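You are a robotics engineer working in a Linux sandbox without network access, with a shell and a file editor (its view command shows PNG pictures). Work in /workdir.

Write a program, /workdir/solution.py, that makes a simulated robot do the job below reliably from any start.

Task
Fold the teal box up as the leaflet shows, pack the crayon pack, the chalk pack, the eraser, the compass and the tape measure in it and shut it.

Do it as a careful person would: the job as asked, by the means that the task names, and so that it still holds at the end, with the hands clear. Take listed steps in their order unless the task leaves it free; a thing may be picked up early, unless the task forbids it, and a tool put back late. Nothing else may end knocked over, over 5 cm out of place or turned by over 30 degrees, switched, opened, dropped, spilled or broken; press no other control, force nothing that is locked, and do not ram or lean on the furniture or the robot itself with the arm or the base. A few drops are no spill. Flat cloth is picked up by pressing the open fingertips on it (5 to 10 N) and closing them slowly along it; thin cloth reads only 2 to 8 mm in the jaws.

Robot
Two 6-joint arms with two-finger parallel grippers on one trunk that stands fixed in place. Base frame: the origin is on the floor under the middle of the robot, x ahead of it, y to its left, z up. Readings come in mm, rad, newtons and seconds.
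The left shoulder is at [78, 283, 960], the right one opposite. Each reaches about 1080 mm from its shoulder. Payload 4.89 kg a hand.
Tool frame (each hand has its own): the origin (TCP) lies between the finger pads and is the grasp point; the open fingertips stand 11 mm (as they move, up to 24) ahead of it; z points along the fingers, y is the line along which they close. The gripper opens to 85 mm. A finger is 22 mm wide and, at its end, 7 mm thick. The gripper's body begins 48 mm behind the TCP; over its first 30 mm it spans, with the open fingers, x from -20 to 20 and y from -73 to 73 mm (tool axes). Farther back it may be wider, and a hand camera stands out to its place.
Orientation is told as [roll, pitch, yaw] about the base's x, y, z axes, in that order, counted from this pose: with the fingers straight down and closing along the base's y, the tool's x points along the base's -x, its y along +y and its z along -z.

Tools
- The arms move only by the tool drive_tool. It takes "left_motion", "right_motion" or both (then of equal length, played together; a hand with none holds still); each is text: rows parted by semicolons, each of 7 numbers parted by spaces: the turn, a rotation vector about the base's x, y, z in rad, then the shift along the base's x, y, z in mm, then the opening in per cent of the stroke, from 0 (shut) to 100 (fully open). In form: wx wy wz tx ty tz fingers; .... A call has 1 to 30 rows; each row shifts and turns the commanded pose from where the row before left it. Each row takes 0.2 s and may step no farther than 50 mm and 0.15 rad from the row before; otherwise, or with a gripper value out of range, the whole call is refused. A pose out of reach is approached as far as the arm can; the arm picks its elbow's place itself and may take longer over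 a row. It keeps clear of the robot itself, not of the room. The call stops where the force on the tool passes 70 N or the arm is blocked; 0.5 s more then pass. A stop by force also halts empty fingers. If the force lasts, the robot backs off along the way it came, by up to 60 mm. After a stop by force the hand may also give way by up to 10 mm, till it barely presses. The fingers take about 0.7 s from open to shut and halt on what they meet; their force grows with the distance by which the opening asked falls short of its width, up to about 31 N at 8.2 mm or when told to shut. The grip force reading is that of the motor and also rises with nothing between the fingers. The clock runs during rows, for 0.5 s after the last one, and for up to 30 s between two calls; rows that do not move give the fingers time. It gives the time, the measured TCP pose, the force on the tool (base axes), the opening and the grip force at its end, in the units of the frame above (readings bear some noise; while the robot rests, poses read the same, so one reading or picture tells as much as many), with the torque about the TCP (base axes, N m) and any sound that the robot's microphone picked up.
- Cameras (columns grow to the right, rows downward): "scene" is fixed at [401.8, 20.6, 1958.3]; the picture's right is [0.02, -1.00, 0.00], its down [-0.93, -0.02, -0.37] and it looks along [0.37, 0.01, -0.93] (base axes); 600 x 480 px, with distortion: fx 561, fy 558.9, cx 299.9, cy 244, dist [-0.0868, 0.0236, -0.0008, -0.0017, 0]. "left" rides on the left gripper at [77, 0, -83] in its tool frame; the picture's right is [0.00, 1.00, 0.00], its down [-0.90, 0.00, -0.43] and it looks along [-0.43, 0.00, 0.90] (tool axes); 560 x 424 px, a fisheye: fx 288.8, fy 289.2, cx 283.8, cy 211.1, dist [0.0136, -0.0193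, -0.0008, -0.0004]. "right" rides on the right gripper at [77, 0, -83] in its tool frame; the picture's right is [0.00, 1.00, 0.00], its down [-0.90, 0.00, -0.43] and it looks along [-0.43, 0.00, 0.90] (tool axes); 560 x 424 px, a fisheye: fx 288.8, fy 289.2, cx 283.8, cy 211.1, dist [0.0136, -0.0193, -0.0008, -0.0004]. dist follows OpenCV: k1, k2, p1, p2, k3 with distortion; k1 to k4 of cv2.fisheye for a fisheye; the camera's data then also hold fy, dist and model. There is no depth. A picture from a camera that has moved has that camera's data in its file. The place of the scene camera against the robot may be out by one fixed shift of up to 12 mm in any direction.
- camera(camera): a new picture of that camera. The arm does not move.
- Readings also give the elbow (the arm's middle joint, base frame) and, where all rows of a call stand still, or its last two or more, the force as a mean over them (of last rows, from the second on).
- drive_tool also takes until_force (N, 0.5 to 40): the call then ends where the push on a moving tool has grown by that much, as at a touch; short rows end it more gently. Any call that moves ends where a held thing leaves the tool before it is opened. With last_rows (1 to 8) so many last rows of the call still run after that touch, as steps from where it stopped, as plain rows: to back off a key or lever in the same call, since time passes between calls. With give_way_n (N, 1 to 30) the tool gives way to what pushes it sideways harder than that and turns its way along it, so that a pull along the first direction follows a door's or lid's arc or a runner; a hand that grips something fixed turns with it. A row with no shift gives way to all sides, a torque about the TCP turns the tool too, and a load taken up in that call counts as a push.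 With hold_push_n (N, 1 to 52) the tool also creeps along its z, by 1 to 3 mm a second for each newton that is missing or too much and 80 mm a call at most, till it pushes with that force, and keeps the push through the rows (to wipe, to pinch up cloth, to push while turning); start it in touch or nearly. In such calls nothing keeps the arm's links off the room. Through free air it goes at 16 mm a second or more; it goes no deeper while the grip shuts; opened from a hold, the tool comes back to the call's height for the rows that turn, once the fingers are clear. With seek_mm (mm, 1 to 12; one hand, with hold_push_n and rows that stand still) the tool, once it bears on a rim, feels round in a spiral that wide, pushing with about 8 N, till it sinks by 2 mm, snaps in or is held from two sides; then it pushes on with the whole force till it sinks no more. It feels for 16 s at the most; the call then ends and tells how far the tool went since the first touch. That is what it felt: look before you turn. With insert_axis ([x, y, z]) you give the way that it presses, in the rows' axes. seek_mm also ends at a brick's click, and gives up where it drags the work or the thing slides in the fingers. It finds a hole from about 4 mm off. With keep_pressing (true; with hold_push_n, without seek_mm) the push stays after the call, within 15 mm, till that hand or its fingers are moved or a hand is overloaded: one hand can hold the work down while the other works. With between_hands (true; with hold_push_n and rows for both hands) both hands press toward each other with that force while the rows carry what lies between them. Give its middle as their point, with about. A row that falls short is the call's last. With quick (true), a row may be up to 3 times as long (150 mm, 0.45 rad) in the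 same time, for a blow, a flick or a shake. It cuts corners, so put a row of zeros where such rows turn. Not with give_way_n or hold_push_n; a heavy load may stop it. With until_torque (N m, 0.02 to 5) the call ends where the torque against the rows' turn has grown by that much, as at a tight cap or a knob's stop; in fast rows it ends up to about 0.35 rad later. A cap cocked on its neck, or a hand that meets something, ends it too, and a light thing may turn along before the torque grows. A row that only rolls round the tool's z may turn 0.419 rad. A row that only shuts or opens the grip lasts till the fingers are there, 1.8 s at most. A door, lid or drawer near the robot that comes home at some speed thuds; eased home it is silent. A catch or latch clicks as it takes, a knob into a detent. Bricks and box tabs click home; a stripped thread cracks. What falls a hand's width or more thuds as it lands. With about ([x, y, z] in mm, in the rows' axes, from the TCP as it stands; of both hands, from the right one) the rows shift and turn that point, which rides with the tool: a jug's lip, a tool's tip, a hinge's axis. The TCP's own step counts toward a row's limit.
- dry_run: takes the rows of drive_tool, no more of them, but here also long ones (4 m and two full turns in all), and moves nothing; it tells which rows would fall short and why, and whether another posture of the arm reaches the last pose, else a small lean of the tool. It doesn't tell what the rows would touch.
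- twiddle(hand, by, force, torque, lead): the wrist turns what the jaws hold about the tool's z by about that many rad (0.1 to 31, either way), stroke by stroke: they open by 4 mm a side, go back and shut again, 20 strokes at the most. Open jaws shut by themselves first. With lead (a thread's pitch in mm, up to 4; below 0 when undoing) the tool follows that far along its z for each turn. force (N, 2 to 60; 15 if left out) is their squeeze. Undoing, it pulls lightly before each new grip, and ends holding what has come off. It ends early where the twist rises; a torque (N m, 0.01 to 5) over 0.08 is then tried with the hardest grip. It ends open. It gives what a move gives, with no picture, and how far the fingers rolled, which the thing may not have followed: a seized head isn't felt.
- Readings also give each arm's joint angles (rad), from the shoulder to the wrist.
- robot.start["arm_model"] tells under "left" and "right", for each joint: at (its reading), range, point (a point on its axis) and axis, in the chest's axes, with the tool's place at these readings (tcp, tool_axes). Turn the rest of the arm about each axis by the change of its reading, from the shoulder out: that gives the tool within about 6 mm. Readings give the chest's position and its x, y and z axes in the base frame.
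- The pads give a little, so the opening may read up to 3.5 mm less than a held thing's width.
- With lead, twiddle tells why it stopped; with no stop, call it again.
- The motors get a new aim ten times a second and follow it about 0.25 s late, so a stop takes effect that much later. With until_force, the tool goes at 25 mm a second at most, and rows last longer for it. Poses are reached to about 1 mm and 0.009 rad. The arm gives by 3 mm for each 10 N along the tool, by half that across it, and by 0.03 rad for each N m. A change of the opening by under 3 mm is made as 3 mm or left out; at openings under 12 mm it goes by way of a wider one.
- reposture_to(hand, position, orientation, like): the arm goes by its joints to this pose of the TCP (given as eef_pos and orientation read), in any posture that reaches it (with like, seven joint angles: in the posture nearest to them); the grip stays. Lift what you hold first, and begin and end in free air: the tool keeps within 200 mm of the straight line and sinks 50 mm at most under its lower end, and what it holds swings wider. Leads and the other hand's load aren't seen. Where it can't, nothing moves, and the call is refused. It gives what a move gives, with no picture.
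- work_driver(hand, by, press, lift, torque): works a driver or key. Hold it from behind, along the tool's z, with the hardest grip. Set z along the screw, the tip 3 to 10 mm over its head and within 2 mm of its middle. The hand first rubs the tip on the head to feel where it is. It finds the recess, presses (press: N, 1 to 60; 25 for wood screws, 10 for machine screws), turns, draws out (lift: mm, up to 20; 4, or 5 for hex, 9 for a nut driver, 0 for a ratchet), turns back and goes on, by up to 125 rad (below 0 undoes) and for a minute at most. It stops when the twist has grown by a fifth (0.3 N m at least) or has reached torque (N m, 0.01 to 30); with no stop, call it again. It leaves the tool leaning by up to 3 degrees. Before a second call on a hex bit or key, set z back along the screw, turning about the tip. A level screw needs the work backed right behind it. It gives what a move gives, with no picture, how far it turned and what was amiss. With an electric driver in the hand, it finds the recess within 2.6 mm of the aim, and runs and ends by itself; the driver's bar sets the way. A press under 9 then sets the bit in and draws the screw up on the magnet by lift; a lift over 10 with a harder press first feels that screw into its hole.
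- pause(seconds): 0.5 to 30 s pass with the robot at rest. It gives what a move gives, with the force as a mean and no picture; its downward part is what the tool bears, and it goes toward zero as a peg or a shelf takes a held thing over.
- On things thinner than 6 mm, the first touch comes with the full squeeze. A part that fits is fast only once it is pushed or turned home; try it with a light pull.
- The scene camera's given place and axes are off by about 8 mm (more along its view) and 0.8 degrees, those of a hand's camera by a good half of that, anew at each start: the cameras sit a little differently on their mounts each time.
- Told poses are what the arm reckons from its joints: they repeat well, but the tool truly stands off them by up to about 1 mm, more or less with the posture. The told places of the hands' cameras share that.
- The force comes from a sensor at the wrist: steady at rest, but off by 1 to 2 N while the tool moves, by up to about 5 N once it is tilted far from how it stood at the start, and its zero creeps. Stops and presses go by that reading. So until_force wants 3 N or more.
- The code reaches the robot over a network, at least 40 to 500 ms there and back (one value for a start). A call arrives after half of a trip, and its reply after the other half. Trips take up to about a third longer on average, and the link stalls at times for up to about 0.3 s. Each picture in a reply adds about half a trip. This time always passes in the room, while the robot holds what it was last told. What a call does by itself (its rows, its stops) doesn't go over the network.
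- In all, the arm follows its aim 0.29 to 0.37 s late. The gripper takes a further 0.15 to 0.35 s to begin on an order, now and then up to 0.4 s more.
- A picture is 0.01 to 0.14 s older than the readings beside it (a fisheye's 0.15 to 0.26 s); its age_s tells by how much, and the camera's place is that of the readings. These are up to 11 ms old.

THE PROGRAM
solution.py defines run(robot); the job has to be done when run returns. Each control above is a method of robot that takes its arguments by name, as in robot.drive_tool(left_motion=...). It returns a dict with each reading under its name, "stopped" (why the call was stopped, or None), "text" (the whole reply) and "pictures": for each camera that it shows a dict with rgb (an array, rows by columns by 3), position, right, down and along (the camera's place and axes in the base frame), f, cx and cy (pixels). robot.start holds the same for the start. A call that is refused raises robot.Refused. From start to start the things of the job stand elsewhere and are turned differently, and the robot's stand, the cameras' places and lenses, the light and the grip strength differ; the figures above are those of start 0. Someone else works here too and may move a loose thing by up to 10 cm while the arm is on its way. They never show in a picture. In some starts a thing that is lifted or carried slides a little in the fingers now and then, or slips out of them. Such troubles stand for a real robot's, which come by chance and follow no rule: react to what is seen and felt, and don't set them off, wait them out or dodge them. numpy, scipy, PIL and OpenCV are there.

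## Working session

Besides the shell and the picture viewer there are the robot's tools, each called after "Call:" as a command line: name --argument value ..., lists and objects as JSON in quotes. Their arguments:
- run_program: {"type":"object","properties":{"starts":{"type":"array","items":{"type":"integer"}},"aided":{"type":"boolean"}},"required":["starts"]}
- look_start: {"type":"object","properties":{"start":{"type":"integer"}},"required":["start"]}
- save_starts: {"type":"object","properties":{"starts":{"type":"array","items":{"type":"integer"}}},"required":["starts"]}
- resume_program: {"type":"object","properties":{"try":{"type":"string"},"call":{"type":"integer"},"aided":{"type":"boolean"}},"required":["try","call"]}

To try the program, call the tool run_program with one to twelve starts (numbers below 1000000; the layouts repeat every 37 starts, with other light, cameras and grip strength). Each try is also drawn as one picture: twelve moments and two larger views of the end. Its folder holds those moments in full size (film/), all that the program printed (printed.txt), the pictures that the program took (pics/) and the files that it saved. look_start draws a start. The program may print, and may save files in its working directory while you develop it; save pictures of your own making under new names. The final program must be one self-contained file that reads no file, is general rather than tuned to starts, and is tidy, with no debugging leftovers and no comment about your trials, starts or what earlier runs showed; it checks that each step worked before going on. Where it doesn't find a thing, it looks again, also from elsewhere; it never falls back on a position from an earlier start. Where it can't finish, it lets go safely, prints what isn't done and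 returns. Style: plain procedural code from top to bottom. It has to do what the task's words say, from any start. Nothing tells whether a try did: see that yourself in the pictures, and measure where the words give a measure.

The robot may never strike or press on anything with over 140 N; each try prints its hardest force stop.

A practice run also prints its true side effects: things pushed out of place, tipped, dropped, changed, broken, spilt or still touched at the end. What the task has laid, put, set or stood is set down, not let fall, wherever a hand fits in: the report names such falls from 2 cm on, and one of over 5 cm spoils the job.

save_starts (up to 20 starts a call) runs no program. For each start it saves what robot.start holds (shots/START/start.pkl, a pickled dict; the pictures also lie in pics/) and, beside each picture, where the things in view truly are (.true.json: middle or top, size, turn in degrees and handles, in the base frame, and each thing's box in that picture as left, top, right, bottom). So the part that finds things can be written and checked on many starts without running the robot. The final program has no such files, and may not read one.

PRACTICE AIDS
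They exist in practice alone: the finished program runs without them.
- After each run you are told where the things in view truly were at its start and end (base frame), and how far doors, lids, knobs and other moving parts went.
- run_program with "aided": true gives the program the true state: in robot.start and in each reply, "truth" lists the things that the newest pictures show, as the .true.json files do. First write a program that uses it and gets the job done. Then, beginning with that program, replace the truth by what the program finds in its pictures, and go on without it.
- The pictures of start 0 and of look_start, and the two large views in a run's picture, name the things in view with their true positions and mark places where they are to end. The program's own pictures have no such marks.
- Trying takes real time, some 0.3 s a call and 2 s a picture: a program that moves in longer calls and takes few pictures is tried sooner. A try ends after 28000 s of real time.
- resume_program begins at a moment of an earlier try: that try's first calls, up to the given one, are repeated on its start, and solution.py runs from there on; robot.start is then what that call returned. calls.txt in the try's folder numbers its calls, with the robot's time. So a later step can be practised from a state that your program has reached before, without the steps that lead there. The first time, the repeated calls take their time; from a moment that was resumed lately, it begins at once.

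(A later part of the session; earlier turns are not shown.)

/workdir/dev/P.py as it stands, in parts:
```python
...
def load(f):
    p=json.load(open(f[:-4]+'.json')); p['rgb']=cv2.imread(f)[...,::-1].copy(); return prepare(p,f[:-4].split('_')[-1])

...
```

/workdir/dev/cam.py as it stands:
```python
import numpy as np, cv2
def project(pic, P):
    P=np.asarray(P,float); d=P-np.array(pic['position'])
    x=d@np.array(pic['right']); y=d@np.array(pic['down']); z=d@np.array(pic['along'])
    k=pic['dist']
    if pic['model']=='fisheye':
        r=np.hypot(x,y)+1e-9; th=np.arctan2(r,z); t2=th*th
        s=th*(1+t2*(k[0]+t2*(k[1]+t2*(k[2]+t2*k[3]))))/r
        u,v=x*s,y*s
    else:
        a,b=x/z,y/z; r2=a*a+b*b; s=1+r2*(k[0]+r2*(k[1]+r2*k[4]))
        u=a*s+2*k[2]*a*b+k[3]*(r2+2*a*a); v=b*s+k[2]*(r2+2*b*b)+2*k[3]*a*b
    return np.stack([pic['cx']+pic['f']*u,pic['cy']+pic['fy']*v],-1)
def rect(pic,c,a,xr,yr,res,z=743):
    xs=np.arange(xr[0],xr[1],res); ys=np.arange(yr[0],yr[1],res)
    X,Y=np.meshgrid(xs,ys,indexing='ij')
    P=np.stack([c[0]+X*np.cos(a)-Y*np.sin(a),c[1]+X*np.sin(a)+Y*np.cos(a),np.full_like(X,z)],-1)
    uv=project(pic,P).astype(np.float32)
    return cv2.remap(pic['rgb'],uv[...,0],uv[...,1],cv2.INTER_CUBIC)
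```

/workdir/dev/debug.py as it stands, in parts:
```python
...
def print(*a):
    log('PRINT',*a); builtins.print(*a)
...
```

```bash
cd /workdir; sed -n '/STAGE 4/,$p' runs/060_start2/log.txt | cut -c1-210 | head -130
```

```text
STAGE 4 call 192 462s folding the back wall
 m193 464s let_go:444 r[ -5.5 147.5  45. ] F[1.3 1.6 0. ] o0.0 Fs=91 Ns=90 Fbe=85 Nbe=85 Fw=94 Nw=95 flap=44 d(-0.3,0.8,0.3) 
 m194 465s let_go:446 r[ -5.5 147.5 131. ] F[ 1.2  1.6 -0.1] o0.0 Fs=91 Ns=90 Fbe=85 Nbe=85 Fw=94 Nw=95 flap=44 d(-0.3,0.8,0.3) 
 m195 467s hold:439 r[ 0.7  6.9 30.6] F[0.7 1.2 0.8] o0.0 Fs=91 Ns=90 Ffe=90 Fbe=85 Nbe=85 fw=89 top=93 in=86 d(-0.3,0.8,0.3) 
 m196 469s press:430 r[ 0.9  6.5 25.3] F[-10.5  -1.5  33.7] o0.0 Fs=91 Ns=90 Ffe=90 Fbe=85 Nbe=85 fw=89 top=93 in=86 d(-0.3,0.8,0.3) 
 m197 471s pin:647 l[-16.5 233.7 239.2] F[-0.1  0.6  1.5] o0.0 Fs=91 Ns=90 Ffe=90 Fbe=85 Nbe=85 fw=89 top=93 in=86 d(-0.3,0.8,0.3) 
LOOK 198 471s pin:647 (760,-80,-0.3) d(0.8,0.5,0.3) Fs=90 Ns=92 Ffe=90 Nfe=90 Fbe=82/85 Nbe=83/85 Fw=93 Nw=97 flap=43 fw=90 top=92 in=88
 m199 475s fold_back_wall:898 l[  0.7 289.8  37.2] F[-0.1  2.   2.2] o2.8 Fs=91 Fbe=85 Nbe=85 flap=54 fw=89 top=93 in=86 lid=1 d(0.8,0.5,0.3) 
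 m200 478s fold_back_wall:899 l[ -0.1 121.9 218.6] F[ 4.1 -0.6 -5.5] o3.2 Fs=90 Ns=90 Fbe=88 Nbe=88 flap=41 fw=89 top=93 in=86 bw=64 d(0.8,1.5,0.3) 
 m202 482s fold_back_wall:901 l[  0.7 215.5 172.4] F[ 2.1 -1.4 -0.2] o2.8 Fs=90 Ns=90 Fbe=86 Nbe=87 flap=47 fw=89 top=93 in=86 bw=40 d(1.8,1.5,0.3) 
 m203 486s fold_back_wall:902 l[  0.2 215.6 172.2] F[0.1 0.3 1.2] o51.2 Fs=90 Ns=90 Fbe=85 Nbe=86 flap=44 fw=89 top=93 in=86 bw=25 d(1.8,1.5,0.3) 
 m204 487s fold_back_wall:903 l[ -0.  215.9 232.4] F[-0.1  0.2  0.6] o51.2 Fs=90 Ns=90 Ffe=90 Fbe=85 Nbe=86 fw=89 top=93 in=86 bw=25 d(1.8,1.5,0.3) 
 m205 489s fold_back_wall:905 l[-17.2 123.5 239.4] F[-0.5  1.   1.4] o0.0 Fs=90 Ns=90 Ffe=90 Fbe=85 Nbe=86 fw=89 top=93 in=87 bw=25 d(1.8,1.5,0.3) 
LOOK 206 489s fold_back_wall:905 (761,-80,-0.4) d(1.2,0.6,0.4) Fs=89 Ns=92/90 Ffe=90 Nfe=90 Fbe=85 Nbe=84/86 Fw=93 Nw=97 flap=43 fw=90 top=92 in=88 bw=26 lid=-2
 m207 492s let_go:444 r[ 0.9  5.4 52.8] F[-0.   1.  -0.1] o0.0 Fs=90 Ns=90 Nfe=90 Fbe=85 Nbe=86 fw=89 top=93 in=87 bw=25 d(1.2,0.6,-0.6) 
 m208 493s let_go:446 r[  0.8   5.8 130.5] F[-0.6  1.3 -0.1] o0.0 Fs=90 Ns=90 Nfe=90 Fbe=85 Nbe=86 fw=89 top=93 in=87 bw=25 d(1.2,0.6,-0.6) 
STAGE 5 call 208 493s packing
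 m209 496s aside:451 l[-60.  364.  224.5] F[-0.1  0.2  1.5] o0.0 Fs=90 Ns=90 Nfe=90 Fbe=85 Nbe=86 fw=89 top=93 in=87 bw=25 d(1.2,0.6,-0.6) 
 m210 499s spot:977 r[  83.  -313.1  194.7] F[ 0.1  0.7 -0.4] o0.0 Ffe=90 Fw=94 Nw=95 flap=44 fw=89 top=93 in=87 d(1.2,0.6,-0.6) 
FIND 211 499s find_thing:1238 tape measure (841,-395,0) s0.64 a(32, 32) err(-1.9,-0.5,23) z9 
 m212 502s pick:1012 r[  82.5 -316.    91.4] F[-0.6 -0.  -0.2] o64.4 Ffe=90 Fw=94 Nw=95 flap=44 fw=89 top=93 in=87 d(1.2,0.6,-0.6) 
FIND 213 502s find_thing:1238 tape measure (842,-395,0) s0.61 a(30, 32) err(-2.5,-1.0,23) z9 
 m214 503s pick:1021 r[  83.1 -315.    51.9] F[0.2 0.5 0.3] o64.4 Ffe=90 Nfe=90 Nw=95 flap=44 fw=89 top=93 in=87 d(1.2,0.6,-0.6) 
 m215 505s pick:1022 r[  82.9 -315.    21.9] F[ 0.2 -0.5  0.1] o64.4 Ffe=90 Nfe=90 Nw=95 flap=44 fw=89 top=93 in=87 d(1.2,0.6,-0.6) 
 m216 507s pick:1023 r[  82.9 -315.    21.9] F[ 0.3 -0.6  0. ] o49.6 Ffe=90 Nfe=90 Nw=95 flap=44 fw=89 top=93 in=87 d(1.2,0.6,-0.6) 
 m217 511s set_down:1039 r[ 43.7 -29.5  92.3] F[-0.3 -0.2 -0.5] o49.6 Fs=90 Ns=90 Ffe=90 Nfe=90 Fbe=85 fw=89 top=93 in=87 bw=25 d(1.2,0.6,-0.6) 
 m219 513s set_down:1044 r[ 43.7 -29.3  57.1] F[-0.1  0.5 -1.1] o49.6 Fs=90 Ns=90 Ffe=90 Nfe=90 Fbe=85 fw=89 top=93 in=87 bw=25 d(1.4,-0.5,-0.3) 
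 m220 515s set_down:1046 r[ 43.8 -29.5  24.9] F[-0.7 -0.   0.2] o49.6 Fs=90 Ns=90 Ffe=90 Nfe=90 Fbe=85 fw=89 top=93 in=87 bw=25 d(1.4,-0.5,-0.3) stopped in row 1 (right hand): UF
 m221 517s set_down:1051 r[ 43.8 -29.5  24.8] F[-1.1  0.2 -0.1] o56.4 Fs=90 Ns=90 Ffe=90 Nfe=90 Fbe=85 fw=89 top=93 in=87 bw=25 d(1.4,-0.5,-0.3) 
 m222 518s set_down:1054 r[ 44.1 -28.9  84.9] F[-0.2 -0.1 -0.7] o56.4 Fs=90 Ns=90 Ffe=90 Nfe=90 Fbe=85 fw=89 top=93 in=87 bw=25 d(1.4,-0.5,-0.3) 
 m223 522s pack_all:1069 r[-16.8  -4.4 239.4] F[ 0.3  0.6 -0.1] o0.0 Ns=90 Ffe=90 Nfe=90 Nbe=86 Nw=95 flap=44 fw=89 top=93 in=87 d(1.4,-0.5,-0.3) 
LOOK 224 522s pack_all:1069 (761,-80,-0.5) d(1.3,0.5,-0.5) Fs=89 Ns=92/90 Ffe=90 Nfe=90 Fbe=86 Nbe=83/86 Fw=93 Nw=97/95 flap=42/44 fw=89 top=92 in=88 bw=26 lid=-2
FIND 224 522s find_thing:1238 tape measure (805,-109,3) s0.68 a(32, 32) err(0.2,-1.8,-68) z12 
 m225 525s spot:977 r[-115.  -299.1  194.7] F[-0.3  0.3 -0.4] o0.0 Ffe=90 Nfe=90 Fw=94 Nw=95 flap=44 fw=89 top=93 in=87 d(1.3,0.5,-0.5) 
FIND 226 525s find_thing:1238 compass (642,-377,0) s0.92 a(20, 20) err(1.2,-0.6,15) z8 
 m227 528s pick:1012 r[-115.6 -299.6   91.7] F[-0.5  0.3 -0.1] o61.6 Ffe=90 Nfe=90 Fw=94 Nw=95 flap=44 fw=89 top=93 in=87 d(1.3,0.5,-0.5) 
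FIND 228 528s find_thing:1238 compass (643,-377,0) s0.93 a(18, 18) err(0.3,-1.1,15) z8 
 m229 529s pick:1021 r[-114.9 -298.5   51.7] F[-0.4 -0.4  0.2] o61.6 Ffe=90 Nfe=90 Fw=94 Nw=95 flap=44 fw=89 top=93 in=87 d(1.3,0.5,-0.5) 
 m230 531s pick:1022 r[-114.8 -298.8   22.4] F[-0.7 -0.  -0.2] o61.6 Ffe=90 Nfe=90 Fw=94 Nw=95 flap=44 fw=89 top=93 in=87 d(1.3,0.5,-0.5) 
 m231 534s pick:1023 r[-114.8 -298.8   22.4] F[-1.2  0.1  2.1] o47.6 Ffe=90 Nfe=90 Fw=94 Nw=95 flap=44 fw=89 top=93 in=87 d(1.3,0.5,-0.5) 
 m232 538s set_down:1039 r[45.3 33.8 92.1] F[-0.6 -0.  -1. ] o47.6 Fs=90 Ffe=90 Fbe=85 Nbe=86 Fw=94 fw=89 top=93 in=87 bw=25 d(1.3,0.5,-0.5) 
 m234 540s set_down:1044 r[44.8 34.  57.5] F[-0.1  0.6 -0.4] o47.6 Fs=90 Ns=90 Ffe=90 Fbe=85 Nbe=86 fw=89 top=93 in=87 bw=25 d(1.7,-1.3,-0.5) 
 m235 542s set_down:1046 r[44.5 33.9 25.3] F[ 0.2 -0.3 -0.2] o47.6 Fs=90 Ns=90 Ffe=90 Fbe=85 Nbe=86 fw=89 top=93 in=87 bw=25 d(1.7,-1.3,-0.5) stopped in row 1 (right hand): UF
 m236 544s set_down:1051 r[44.5 33.9 25.3] F[-0.1 -0.2 -0.3] o54.4 Fs=90 Ns=90 Ffe=90 Fbe=85 Nbe=86 fw=89 top=93 in=87 bw=25 d(1.7,-1.3,-0.5) 
 m237 545s set_down:1054 r[44.9 34.  84.9] F[ 0.6  0.4 -0.7] o54.4 Fs=90 Ffe=90 Fbe=85 Nbe=86 Fw=94 fw=89 top=93 in=87 bw=25 d(1.7,-1.3,-0.5) 
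 m238 549s pack_all:1069 r[-17.1  -4.1 239.6] F[ 0.1  0.1 -0.4] o0.0 Ns=90 Ffe=90 Nfe=90 Nbe=86 Nw=95 flap=44 fw=89 top=93 in=87 d(1.7,-1.3,-0.5) 
LOOK 239 549s pack_all:1069 (761,-79,-0.5) d(1.2,0.3,-0.5) Fs=89 Ns=93/90 Ffe=90 Nfe=90 Fbe=86 Nbe=85 Fw=93 Nw=97/95 flap=42/44 fw=89 top=92 in=88 bw=26 lid=-2
FIND 239 549s find_thing:1238 compass (805,-44,3) s0.92 a(18, 18) err(0.3,-0.5,-76) z11 
 m240 552s aside:451 r[ -59.6 -264.9  224.7] F[ 0.7  0.7 -0.6] o0.0 Ffe=90 Nfe=90 Fw=94 Nw=95 flap=44 fw=89 top=93 in=87 d(1.2,0.3,-0.5) 
 m241 554s spot:977 l[ 87.6 340.9 194.9] F[0.2 0.5 0.6] o0.0 Nfe=90 Fw=94 Nw=95 flap=44 fw=89 top=93 in=87 d(1.2,0.3,-0.5) 
FIND 242 554s find_thing:1238 crayon pack (851,254,0) s0.85 a(32, 32) err(1.0,-0.5,-0) z9 
 m243 557s pick:1012 l[ 64.7 351.4  86. ] F[-2.   0.3  2.5] o60.8 Nfe=90 Fw=94 Nw=95 flap=44 fw=89 top=93 bw=25 d(1.2,0.3,-0.5) 
FIND 244 557s find_thing:1238 crayon pack (852,254,0) s0.63 a(31, 32) err(-0.2,0.2,-1) z9 
 m245 558s pick:1021 l[ 82.4 338.7  51.2] F[-1.9  0.4  2.6] o60.8 Nfe=90 Fbe=85 Fw=94 Nw=95 flap=44 top=93 bw=25 d(1.2,0.3,-0.5) 
 m246 560s pick:1022 l[ 94.6 329.6  25.9] F[-1.9 -0.1  2.6] o60.8 Nfe=90 Fbe=85 Fw=94 Nw=95 flap=44 top=93 bw=25 d(1.2,0.3,-0.5) 
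 m247 562s pick:1023 l[ 94.5 329.6  25.9] F[-1.8 -0.3  2.5] o46.0 Nfe=90 Fbe=85 Fw=94 Nw=95 flap=44 top=93 bw=25 d(1.2,0.3,-0.5) 
 m248 567s set_down:1039 l[-32.6  40.1  92.3] F[-1.8 -0.4  1.8] o46.0 Ns=90 Nfe=90 Fbe=85 Nbe=86 fw=89 top=93 in=87 bw=25 d(1.2,0.3,-0.5) 
 m250 569s set_down:1044 l[-32.9  40.6  60.3] F[-2.1  0.1  1.8] o46.0 Ns=90 Nfe=90 Fbe=85 Nbe=86 fw=89 top=93 in=87 bw=25 d(1.5,-0.5,-0.6) 
 m251 572s set_down:1046 l[-31.8  40.7  31.5] F[-1.7 -0.   3.3] o46.0 Fs=90 Ns=91 Nfe=90 Fbe=85 Nbe=86 fw=89 top=93 in=87 bw=24 d(1.5,-0.5,-0.6) stopped in row 1 (left hand): UF
 m252 573s set_down:1051 l[-32.8  41.2  31.5] F[-1.8 -0.4  2.1] o52.0 Fs=90 Ns=91 Nfe=90 Fbe=85 Nbe=86 fw=89 top=93 in=87 bw=24 d(0.5,1.5,-0.6) 
 m253 574s set_down:1054 l[-62.9  40.9  82.6] F[-1.8  0.3  1.7] o52.0 Ns=91 Nfe=90 Fbe=85 Nbe=86 Nw=95 fw=89 top=93 in=87 bw=24 d(-0.5,1.5,-0.6) 
 m254 577s pack_all:1069 l[-18.3   4.1 239.4] F[-0.5  0.3  1. ] o0.0 Fs=90 Ns=91 Ffe=90 Nfe=90 Fbe=85 Nbe=86 fw=89 top=93 in=87 d(-0.5,1.5,-0.6) 
LOOK 255 577s pack_all:1069 (759,-77,-0.8) d(1.2,0.1,-0.2) Fs=89 Ns=92/91 Ffe=90 Nfe=90 Fbe=86 Nbe=84/86 Fw=93 Nw=97 flap=41 fw=88 top=92 in=88 bw=26 lid=-3
FIND 255 577s find_thing:1238 crayon pack (718,-35,3) s0.91 a(27, 28) err(2.2,-0.7,0) z12 
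 m256 581s spot:977 l[ -7.8 470.2 193.4] F[ 0.3 -0.1  0.8] o0.0 Ffe=90 Nfe=90 Fw=94 Nw=95 flap=44 fw=89 top=93 in=87 d(1.2,0.1,-0.2) 
FIND 257 581s find_thing:1238 chalk pack (757,391,0) s0.93 a(28, 28) err(0.7,-0.7,0) z10 
 m258 584s pick:1012 l[ -7.9 467.8  93.9] F[0.3 1.2 1.3] o50.4 Ffe=90 Nfe=90 Fw=94 Nw=95 flap=44 fw=89 top=93 in=87 d(1.2,0.1,-0.2) 
FIND 259 584s find_thing:1238 chalk pack (757,389,0) s0.93 a(28, 28) err(1.1,1.2,-0) z10 
 m260 586s pick:1021 l[ -7.9 465.9  54. ] F[0.3 0.6 1.4] o50.4 Ffe=90 Nfe=90 Fw=94 Nw=95 flap=44 fw=89 top=93 in=87 d(1.2,0.1,-0.2) 
 m261 588s pick:1022 l[ -8.  465.9  24.2] F[0.4 0.6 1. ] o50.4 Ffe=90 Nfe=90 Fw=94 Nw=95 flap=44 fw=89 top=93 in=87 d(1.2,0.1,-0.2) 
 m262 589s pick:1023 l[ -8.1 465.9  24.3] F[0.2 0.9 1.7] o36.0 Ffe=90 Nfe=90 Fw=94 Nw=95 flap=44 fw=89 top=93 in=87 d(1.2,0.1,-0.2) 
 m263 595s set_down:1039 l[-36.7 -11.4  91.5] F[-0.   0.2  0.7] o36.0 Fs=90 Ns=91 Ffe=90 Nfe=90 Nbe=86 fw=89 top=93 in=87 bw=24 d(1.2,0.1,-0.2) 
 m265 597s set_down:1044 l[-36.4 -10.9  59.6] F[0.2 0.3 0.5] o36.0 Fs=90 Ns=91 Ffe=90 Nfe=90 Nbe=86 fw=89 top=93 in=87 bw=24 d(0.9,-0.8,-0.2) 
 m266 599s set_down:1046 l[-36.3 -10.9  38.3] F[0.6 0.5 2. ] o36.0 Fs=90 Ns=91 Ffe=90 Nfe=90 Nbe=86 fw=89 top=93 in=87 bw=24 d(0.9,-0.8,-0.2) stopped in row 1 (left hand): UF
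 m267 601s set_down:1051 l[-36.4 -10.9  38.1] F[0.3 0.6 1. ] o42.0 Fs=90 Ns=91 Ffe=90 Nfe=90 Nbe=86 fw=89 top=93 in=87 bw=24 d(0.9,-0.8,-0.2) 
 m268 602s set_down:1054 l[-36.5 -11.1  98.2] F[0.2 0.1 0. ] o42.0 Fs=90 Ns=91 Ffe=90 Nfe=90 Nbe=86 fw=89 top=93 in=87 bw=24 d(0.9,-0.8,-0.2) 
 m269 604s pack_all:1069 l[-17.3   3.3 239.5] F[-0.3  0.2  0.5] o0.0 Fs=90 Ns=91 Ffe=90 Nfe=90 Fbe=85 Nbe=86 fw=89 top=93 in=87 d(0.9,-0.8,-0.2) 
LOOK 270 604s pack_all:1069 (758,-77,-0.9) d(1.6,0.3,-0.1) Fs=89 Ns=93/91 Ffe=90 Nfe=90 Fbe=86 Nbe=84 Fw=94 Nw=96 flap=41 fw=87/89 top=94 in=90/87 bw=26 lid=-3
FIND 270 604s find_thing:1238 chalk pack (722,-88,3) s0.93 a(23, 23) err(-0.0,0.9,-0) z13 
 m271 608s aside:451 l[-60.3 364.2 223.8] F[-0.1 -0.   1.3] o0.0 Ffe=90 Nfe=90 Fw=94 Nw=95 flap=44 fw=89 top=93 in=87 d(1.6,0.3,-0.1) 
 m272 610s spot:977 r[  15.5 -261.2  195.4] F[-0.4 -0.  -1.2] o0.0 Ffe=90 Nfe=90 Fw=94 Nw=95 flap=44 fw=89 top=93 in=87 d(1.6,0.3,-0.1) 
FIND 273 610s find_thing:1238 eraser (769,-339,0) s0.90 a(20, 20) err(0.9,-1.3,-0) z8 
 m274 612s pick:1012 r[  14.  -260.8   89.1] F[-0.4 -0.2 -0.5] o70.4 Fs=90 Ffe=90 Nfe=90 Nw=95 flap=44 fw=89 top=93 in=87 d(1.6,0.3,-0.1) 
FIND 275 612s find_thing:1238 eraser (770,-340,0) s0.92 a(20, 20) err(0.4,-0.4,-1) z8 
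 m276 614s pick:1021 r[  15.5 -261.6   49.1] F[-0.1 -0.2 -0.3] o70.4 Fs=90 Ffe=90 Nfe=90 Nw=95 flap=44 fw=89 top=93 in=87 d(1.6,0.3,-0.1) 
 m277 616s pick:1022 r[  15.1 -261.9   19.8] F[-0.4 -0.1 -0.7] o70.4 Fs=90 Ffe=90 Nfe=90 Nw=95 flap=44 fw=89 top=93 in=87 d(1.6,0.3,-0.1) 
 m278 618s pick:1023 r[  15.2 -261.5   20.6] F[-0.3  0.2  2.3] o54.0 Fs=90 Ffe=90 Nfe=90 Nw=95 flap=44 fw=89 top=93 in=87 d(1.6,0.3,-0.1) 
 m279 621s set_down:1039 r[-30.4 -46.6  91.7] F[-0.7 -0.3 -1.2] o54.0 Fs=90 Ns=91 Ffe=90 Nfe=90 Nbe=86 fw=89 top=93 in=87 bw=24 d(1.6,0.3,-0.1) 
 m281 623s set_down:1044 r[-30.2 -46.8  55.3] F[-0.5  0.3 -0.8] o54.0 Fs=90 Ns=91 Ffe=90 Nfe=90 Nbe=86 fw=89 top=93 in=87 bw=24 d(1.5,-0.6,-0.2) 
 m282 626s set_down:1046 r[-31.  -46.5  23.6] F[ 0.3  0.1 -0.4] o54.0 Fs=90 Ns=91 Ffe=90 Nfe=90 Nbe=86 fw=89 top=93 in=87 bw=24 d(1.5,-0.6,-0.2) stopped in row 1 (right hand): UF
 m283 627s set_down:1051 r[-31.  -46.6  23.5] F[-0.   0.1 -0.9] o62.0 Fs=90 Ns=91 Ffe=90 Nfe=90 Nbe=86 fw=89 top=92 in=87 bw=24 d(1.5,-0.6,-0.2) 
 m284 628s set_down:1054 r[-30.8 -46.7  83.9] F[-0.   0.3 -1.2] o62.0 Fs=90 Ns=91 Ffe=90 Nfe=90 Nbe=86 fw=89 top=92 in=87 bw=24 d(1.5,-0.6,-0.2) 
 m285 632s pack_all:1069 r[-16.9  -4.9 239.8] F[ 0.6  0.2 -0.4] o0.0 Ns=91 Ffe=90 Nfe=90 Nbe=86 Nw=95 flap=44 fw=89 top=92 in=87 d(1.5,-0.6,-0.2) 
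LOOK 286 632s pack_all:1069 (758,-77,-0.8) d(1.6,0.5,-0.2) Fs=89 Ns=93/91 Ffe=90 Nfe=90 Fbe=86 Nbe=85 Fw=93 Nw=97/95 flap=41/44 fw=89 top=94/92 in=90/87 bw=26 lid=-3
FIND 286 632s find_thing:1238 eraser (727,-122,3) s0.88 a(20, 20) err(-0.1,0.5,-1) z11 
STAGE 6 call 286 632s shutting the lid
 m287 635s hold:439 r[ -0.1 -89.9  77.2] F[1.3 1.3 0.2] o0.0 Fs=90 Ns=91 Ffe=90 Nfe=90 Nbe=86 flap=44 fw=89 top=92 in=87 d(1.6,0.5,-0.2) 
 m288 637s press:430 r[ -0.1 -89.5  70. ] F[-4.3  1.8 19.5] o0.0 Fs=90 Ns=91 Ffe=90 Nfe=90 Nbe=86 flap=44 fw=89 top=92 in=87 d(1.6,0.5,-0.2) 
 m289 639s shut_lid:1096 l[-18.1 124.2 239.1] F[-0.4  1.   1.2] o0.0 Fs=90 Ns=91 Ffe=90 Nfe=90 Fbe=85 Nbe=86 fw=89 top=92 in=87 d(1.6,0.5,-0.2) 
LOOK 290 639s shut_lid:1096 (759,-78,-0.8) d(1.0,0.7,-0.2) Fs=89/90 Ns=93/91 Ffe=90 Nfe=90 Fbe=86 Nbe=84 Fw=93 Nw=97 flap=43 fw=89 top=94/92 in=90/87 bw=26 lid=-3
 m291 644s shut_lid:1099 l[ -0.4 258.7  63.8] F[0.1 5.6 4.4] o0.0 Ffe=90 Nfe=90 Fw=94 Nw=95 flap=79 fw=89 top=92 in=87 d(1.0,0.7,-0.2) 
 m292 647s shut_lid:1100 l[ -0.9  13.3 135.9] F[-0.3  1.2  4. ] o0.0 Ffe=90 Nfe=90 Fw=94 Nw=95 flap=44 fw=89 top=92 in=87 lid=49 d(2.0,0.7,-0.2) 
 m293 649s shut_lid:1102 l[-1.1 57.8 76.9] F[-1.2  3.2  3.3] o85.6 Ffe=90 Nfe=90 Nbe=90 flap=44 fw=89 top=92 in=87 bw=90 lid=47 d(2.0,0.7,-0.2) 
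 m294 651s shut_lid:1103 r[  -0.9 -159.2  113.6] F[1.4 1.7 0. ] o0.0 Fbe=90 Nbe=90 Fw=94 Nw=95 flap=44 fw=89 top=92 bw=90 lid=48 d(2.0,-1.3,-0.2) 
 m295 652s shut_lid:1105 r[  0.1 -75.5 184.6] F[2.  0.8 0.2] o0.0 Fs=90 Ns=91 Fbe=90 Nbe=90 Fw=94 Nw=95 flap=44 bw=90 lid=47 d(2.0,-1.3,-0.2) 
 m296 658s shut_lid:1108 r[ -0.2 -79.9  74.9] F[ 2.3 -4.6 -3.2] o0.0 l[-0.  42.3 66.6] F[-1.4  6.4  7.7] o86.0 Ffe=90 Nfe=90 Nbe=89 flap=107 fw=89 top=92 in=87 bw=86 lid=79 d(2.0,0.7,-0.2) 
 m297 660s shut_lid:1111 r[  0.3 -62.9 106.8] F[1.1 0.8 0. ] o0.0 Fbe=89 Nbe=89 Nw=95 flap=93 fw=89 top=92 in=87 bw=87 lid=80 d(2.0,-1.3,-0.2) 
 m298 662s shut_lid:1113 r[  0.1 -64.3  73.6] F[0.9 1.  1. ] o0.0 Ffe=90 Nfe=90 Nbe=89 flap=87 fw=89 top=92 in=87 bw=87 lid=93 d(2.0,-1.3,-0.2) 
 m299 663s shut_lid:1114 l[ -0.9 109.3 152.3] F[-0.1  0.6  1.5] o85.2 Ns=90 Ffe=90 Nfe=90 Nw=94 flap=86 fw=89 top=92 in=87 lid=93 d(2.0,-1.3,-0.2) 
 m300 665s shut_lid:1115 r[  -0.2 -124.9  182.5] F[-0.   1.1 -1. ] o0.0 Nfe=90 Fbe=89 Nbe=89 flap=86 fw=89 top=92 in=87 bw=87 lid=93 d(2.0,-1.3,-0.2) 
 m301 668s aside:451 l[-60.3 363.9 223.5] F[0.7 0.1 1. ] o0.0 Ffe=90 Nfe=90 Fw=94 Nw=94 flap=86 fw=89 top=92 in=87 lid=93 d(2.0,-1.3,-0.2) 
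 m302 670s shut_lid:1118 r[-17.1 -64.5 239.7] F[ 0.8  0.5 -0.7] o0.0 Ns=90 Ffe=90 Nfe=90 Nw=94 flap=86 fw=89 top=92 in=87 lid=93 d(2.0,-1.3,-0.2) 
LOOK 303 670s shut_lid:1118 (760,-77,-0.6) d(1.5,-2.1,-0.4) Fs=90 Ns=93/90 Ffe=90 Nfe=89 Fbe=86 Nbe=84 Fw=91 Nw=91/94 flap=86 fw=88 top=94/92 in=90/87 bw=88 lid=94
END call 303 670s Ns=90 Ffe=90 Nfe=90 Nw=94 flap=86 fw=89 top=92 in=87 lid=93
 m304 673s park:456 l[-365.4  492.7  259.6] F[0.3 0.4 0.7] o0.0 r[-356.  -346.8  260. ] F[-0.2 -0.2 -0.5] o0.0  d(1.5,-2.1,-0.4) 
```

```bash
cd /workdir; ls; ls /tmp/*.png | head -60; python3 - <<'E'
import json
t=json.load(open('shots/0/pics/000_scene.true.json')) if __import__('os').path.exists('shots/0/pics/000_scene.true.json') else None
print([x['name'] for x in (t['things'] if isinstance(t,dict) else t)] if t else None)
E
```

```text
dev
pics
runs
shots
solution.py
src
start0
v
['teal box', 'crayon pack', 'teal box inside', 'chalk pack', 'eraser', 'compass', 'tape measure', 'teal box lid flap', 'teal box right lid wing', 'teal box lid', 'teal box left lid wing', 'teal box right back ear', 'teal box back wall', 'teal box left back ear']ls: cannot access '/tmp/*.png': No such file or directory
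```

```bash
cd /workdir; ls v | head -80; ls v | wc -l; cat dev/zoom.py
```

```text
a.png
b.png
blank_raw.png
c.png
4
import sys,glob,json; sys.path.insert(0,'/workdir/dev')
from cam import *; from mont import mont
# usage: zoom.py run cols pattern... ; scene pictures are cropped round (x,y)
run=sorted(glob.glob('/workdir/runs/'+sys.argv[1]+'*'))[-1]; cols=int(sys.argv[2]); fs=[]
for p in sys.argv[3:]:
    if p.startswith('-'): fs+=sorted(glob.glob(run+'/pics/*.png'))[int(p):]
    else: fs+=sorted(glob.glob(run+'/'+('' if '/' in p else 'pics/')+p+'*.png'))
ims=[]
for f in fs:
    im=cv2.imread(f)
    if im.shape[1]==600:
        c=json.load(open(sorted(glob.glob(run+'/pics/*_scene.json'))[0])); u,v=project(c,[740,20,770]).astype(int)
        u=min(max(u,140),460); v=min(max(v,106),374)
        im=cv2.resize(im[v-106:v+106,u-140:u+140],None,fx=2,fy=2,interpolation=cv2.INTER_CUBIC)
    ims.append(np.clip(255*(im/255.)**.75,0,255).astype(np.uint8))
cv2.imwrite('/workdir/v/a.png',mont(ims,cols,1,[f.split('/')[-1][:-4] for f in fs]))
```

View /workdir/start0/pics/000_scene.png

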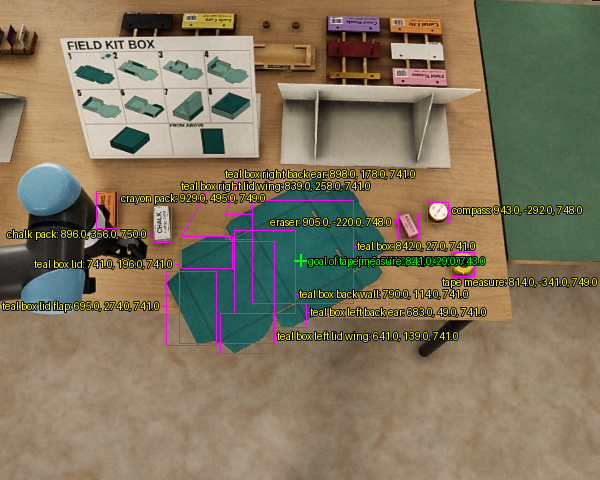

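```bash
cd /workdir; python3 - <<'E'
import cv2,glob,numpy as np
ims=[]
for s in (0,3,20):
    im=cv2.imread(glob.glob(f'shots/{s}/pics/*scene.png')[0]); ims.append(im)
cv2.imwrite('v/a.png',cv2.resize(ims[0][30:165,55:265],None,fx=5,fy=5,interpolation=cv2.INTER_CUBIC))
E
ls runs | head -20; ls pics | head
```

```text
003_start3
004_start3
005_start3
006_start3
007_start3
008_start3
009_start3
010_start3
011_start3
012_start3
013_start3
014_start3
015_start3
016_start3
017_start3
018_start3
019_start3
020_start3
021_start3
022_start3
```

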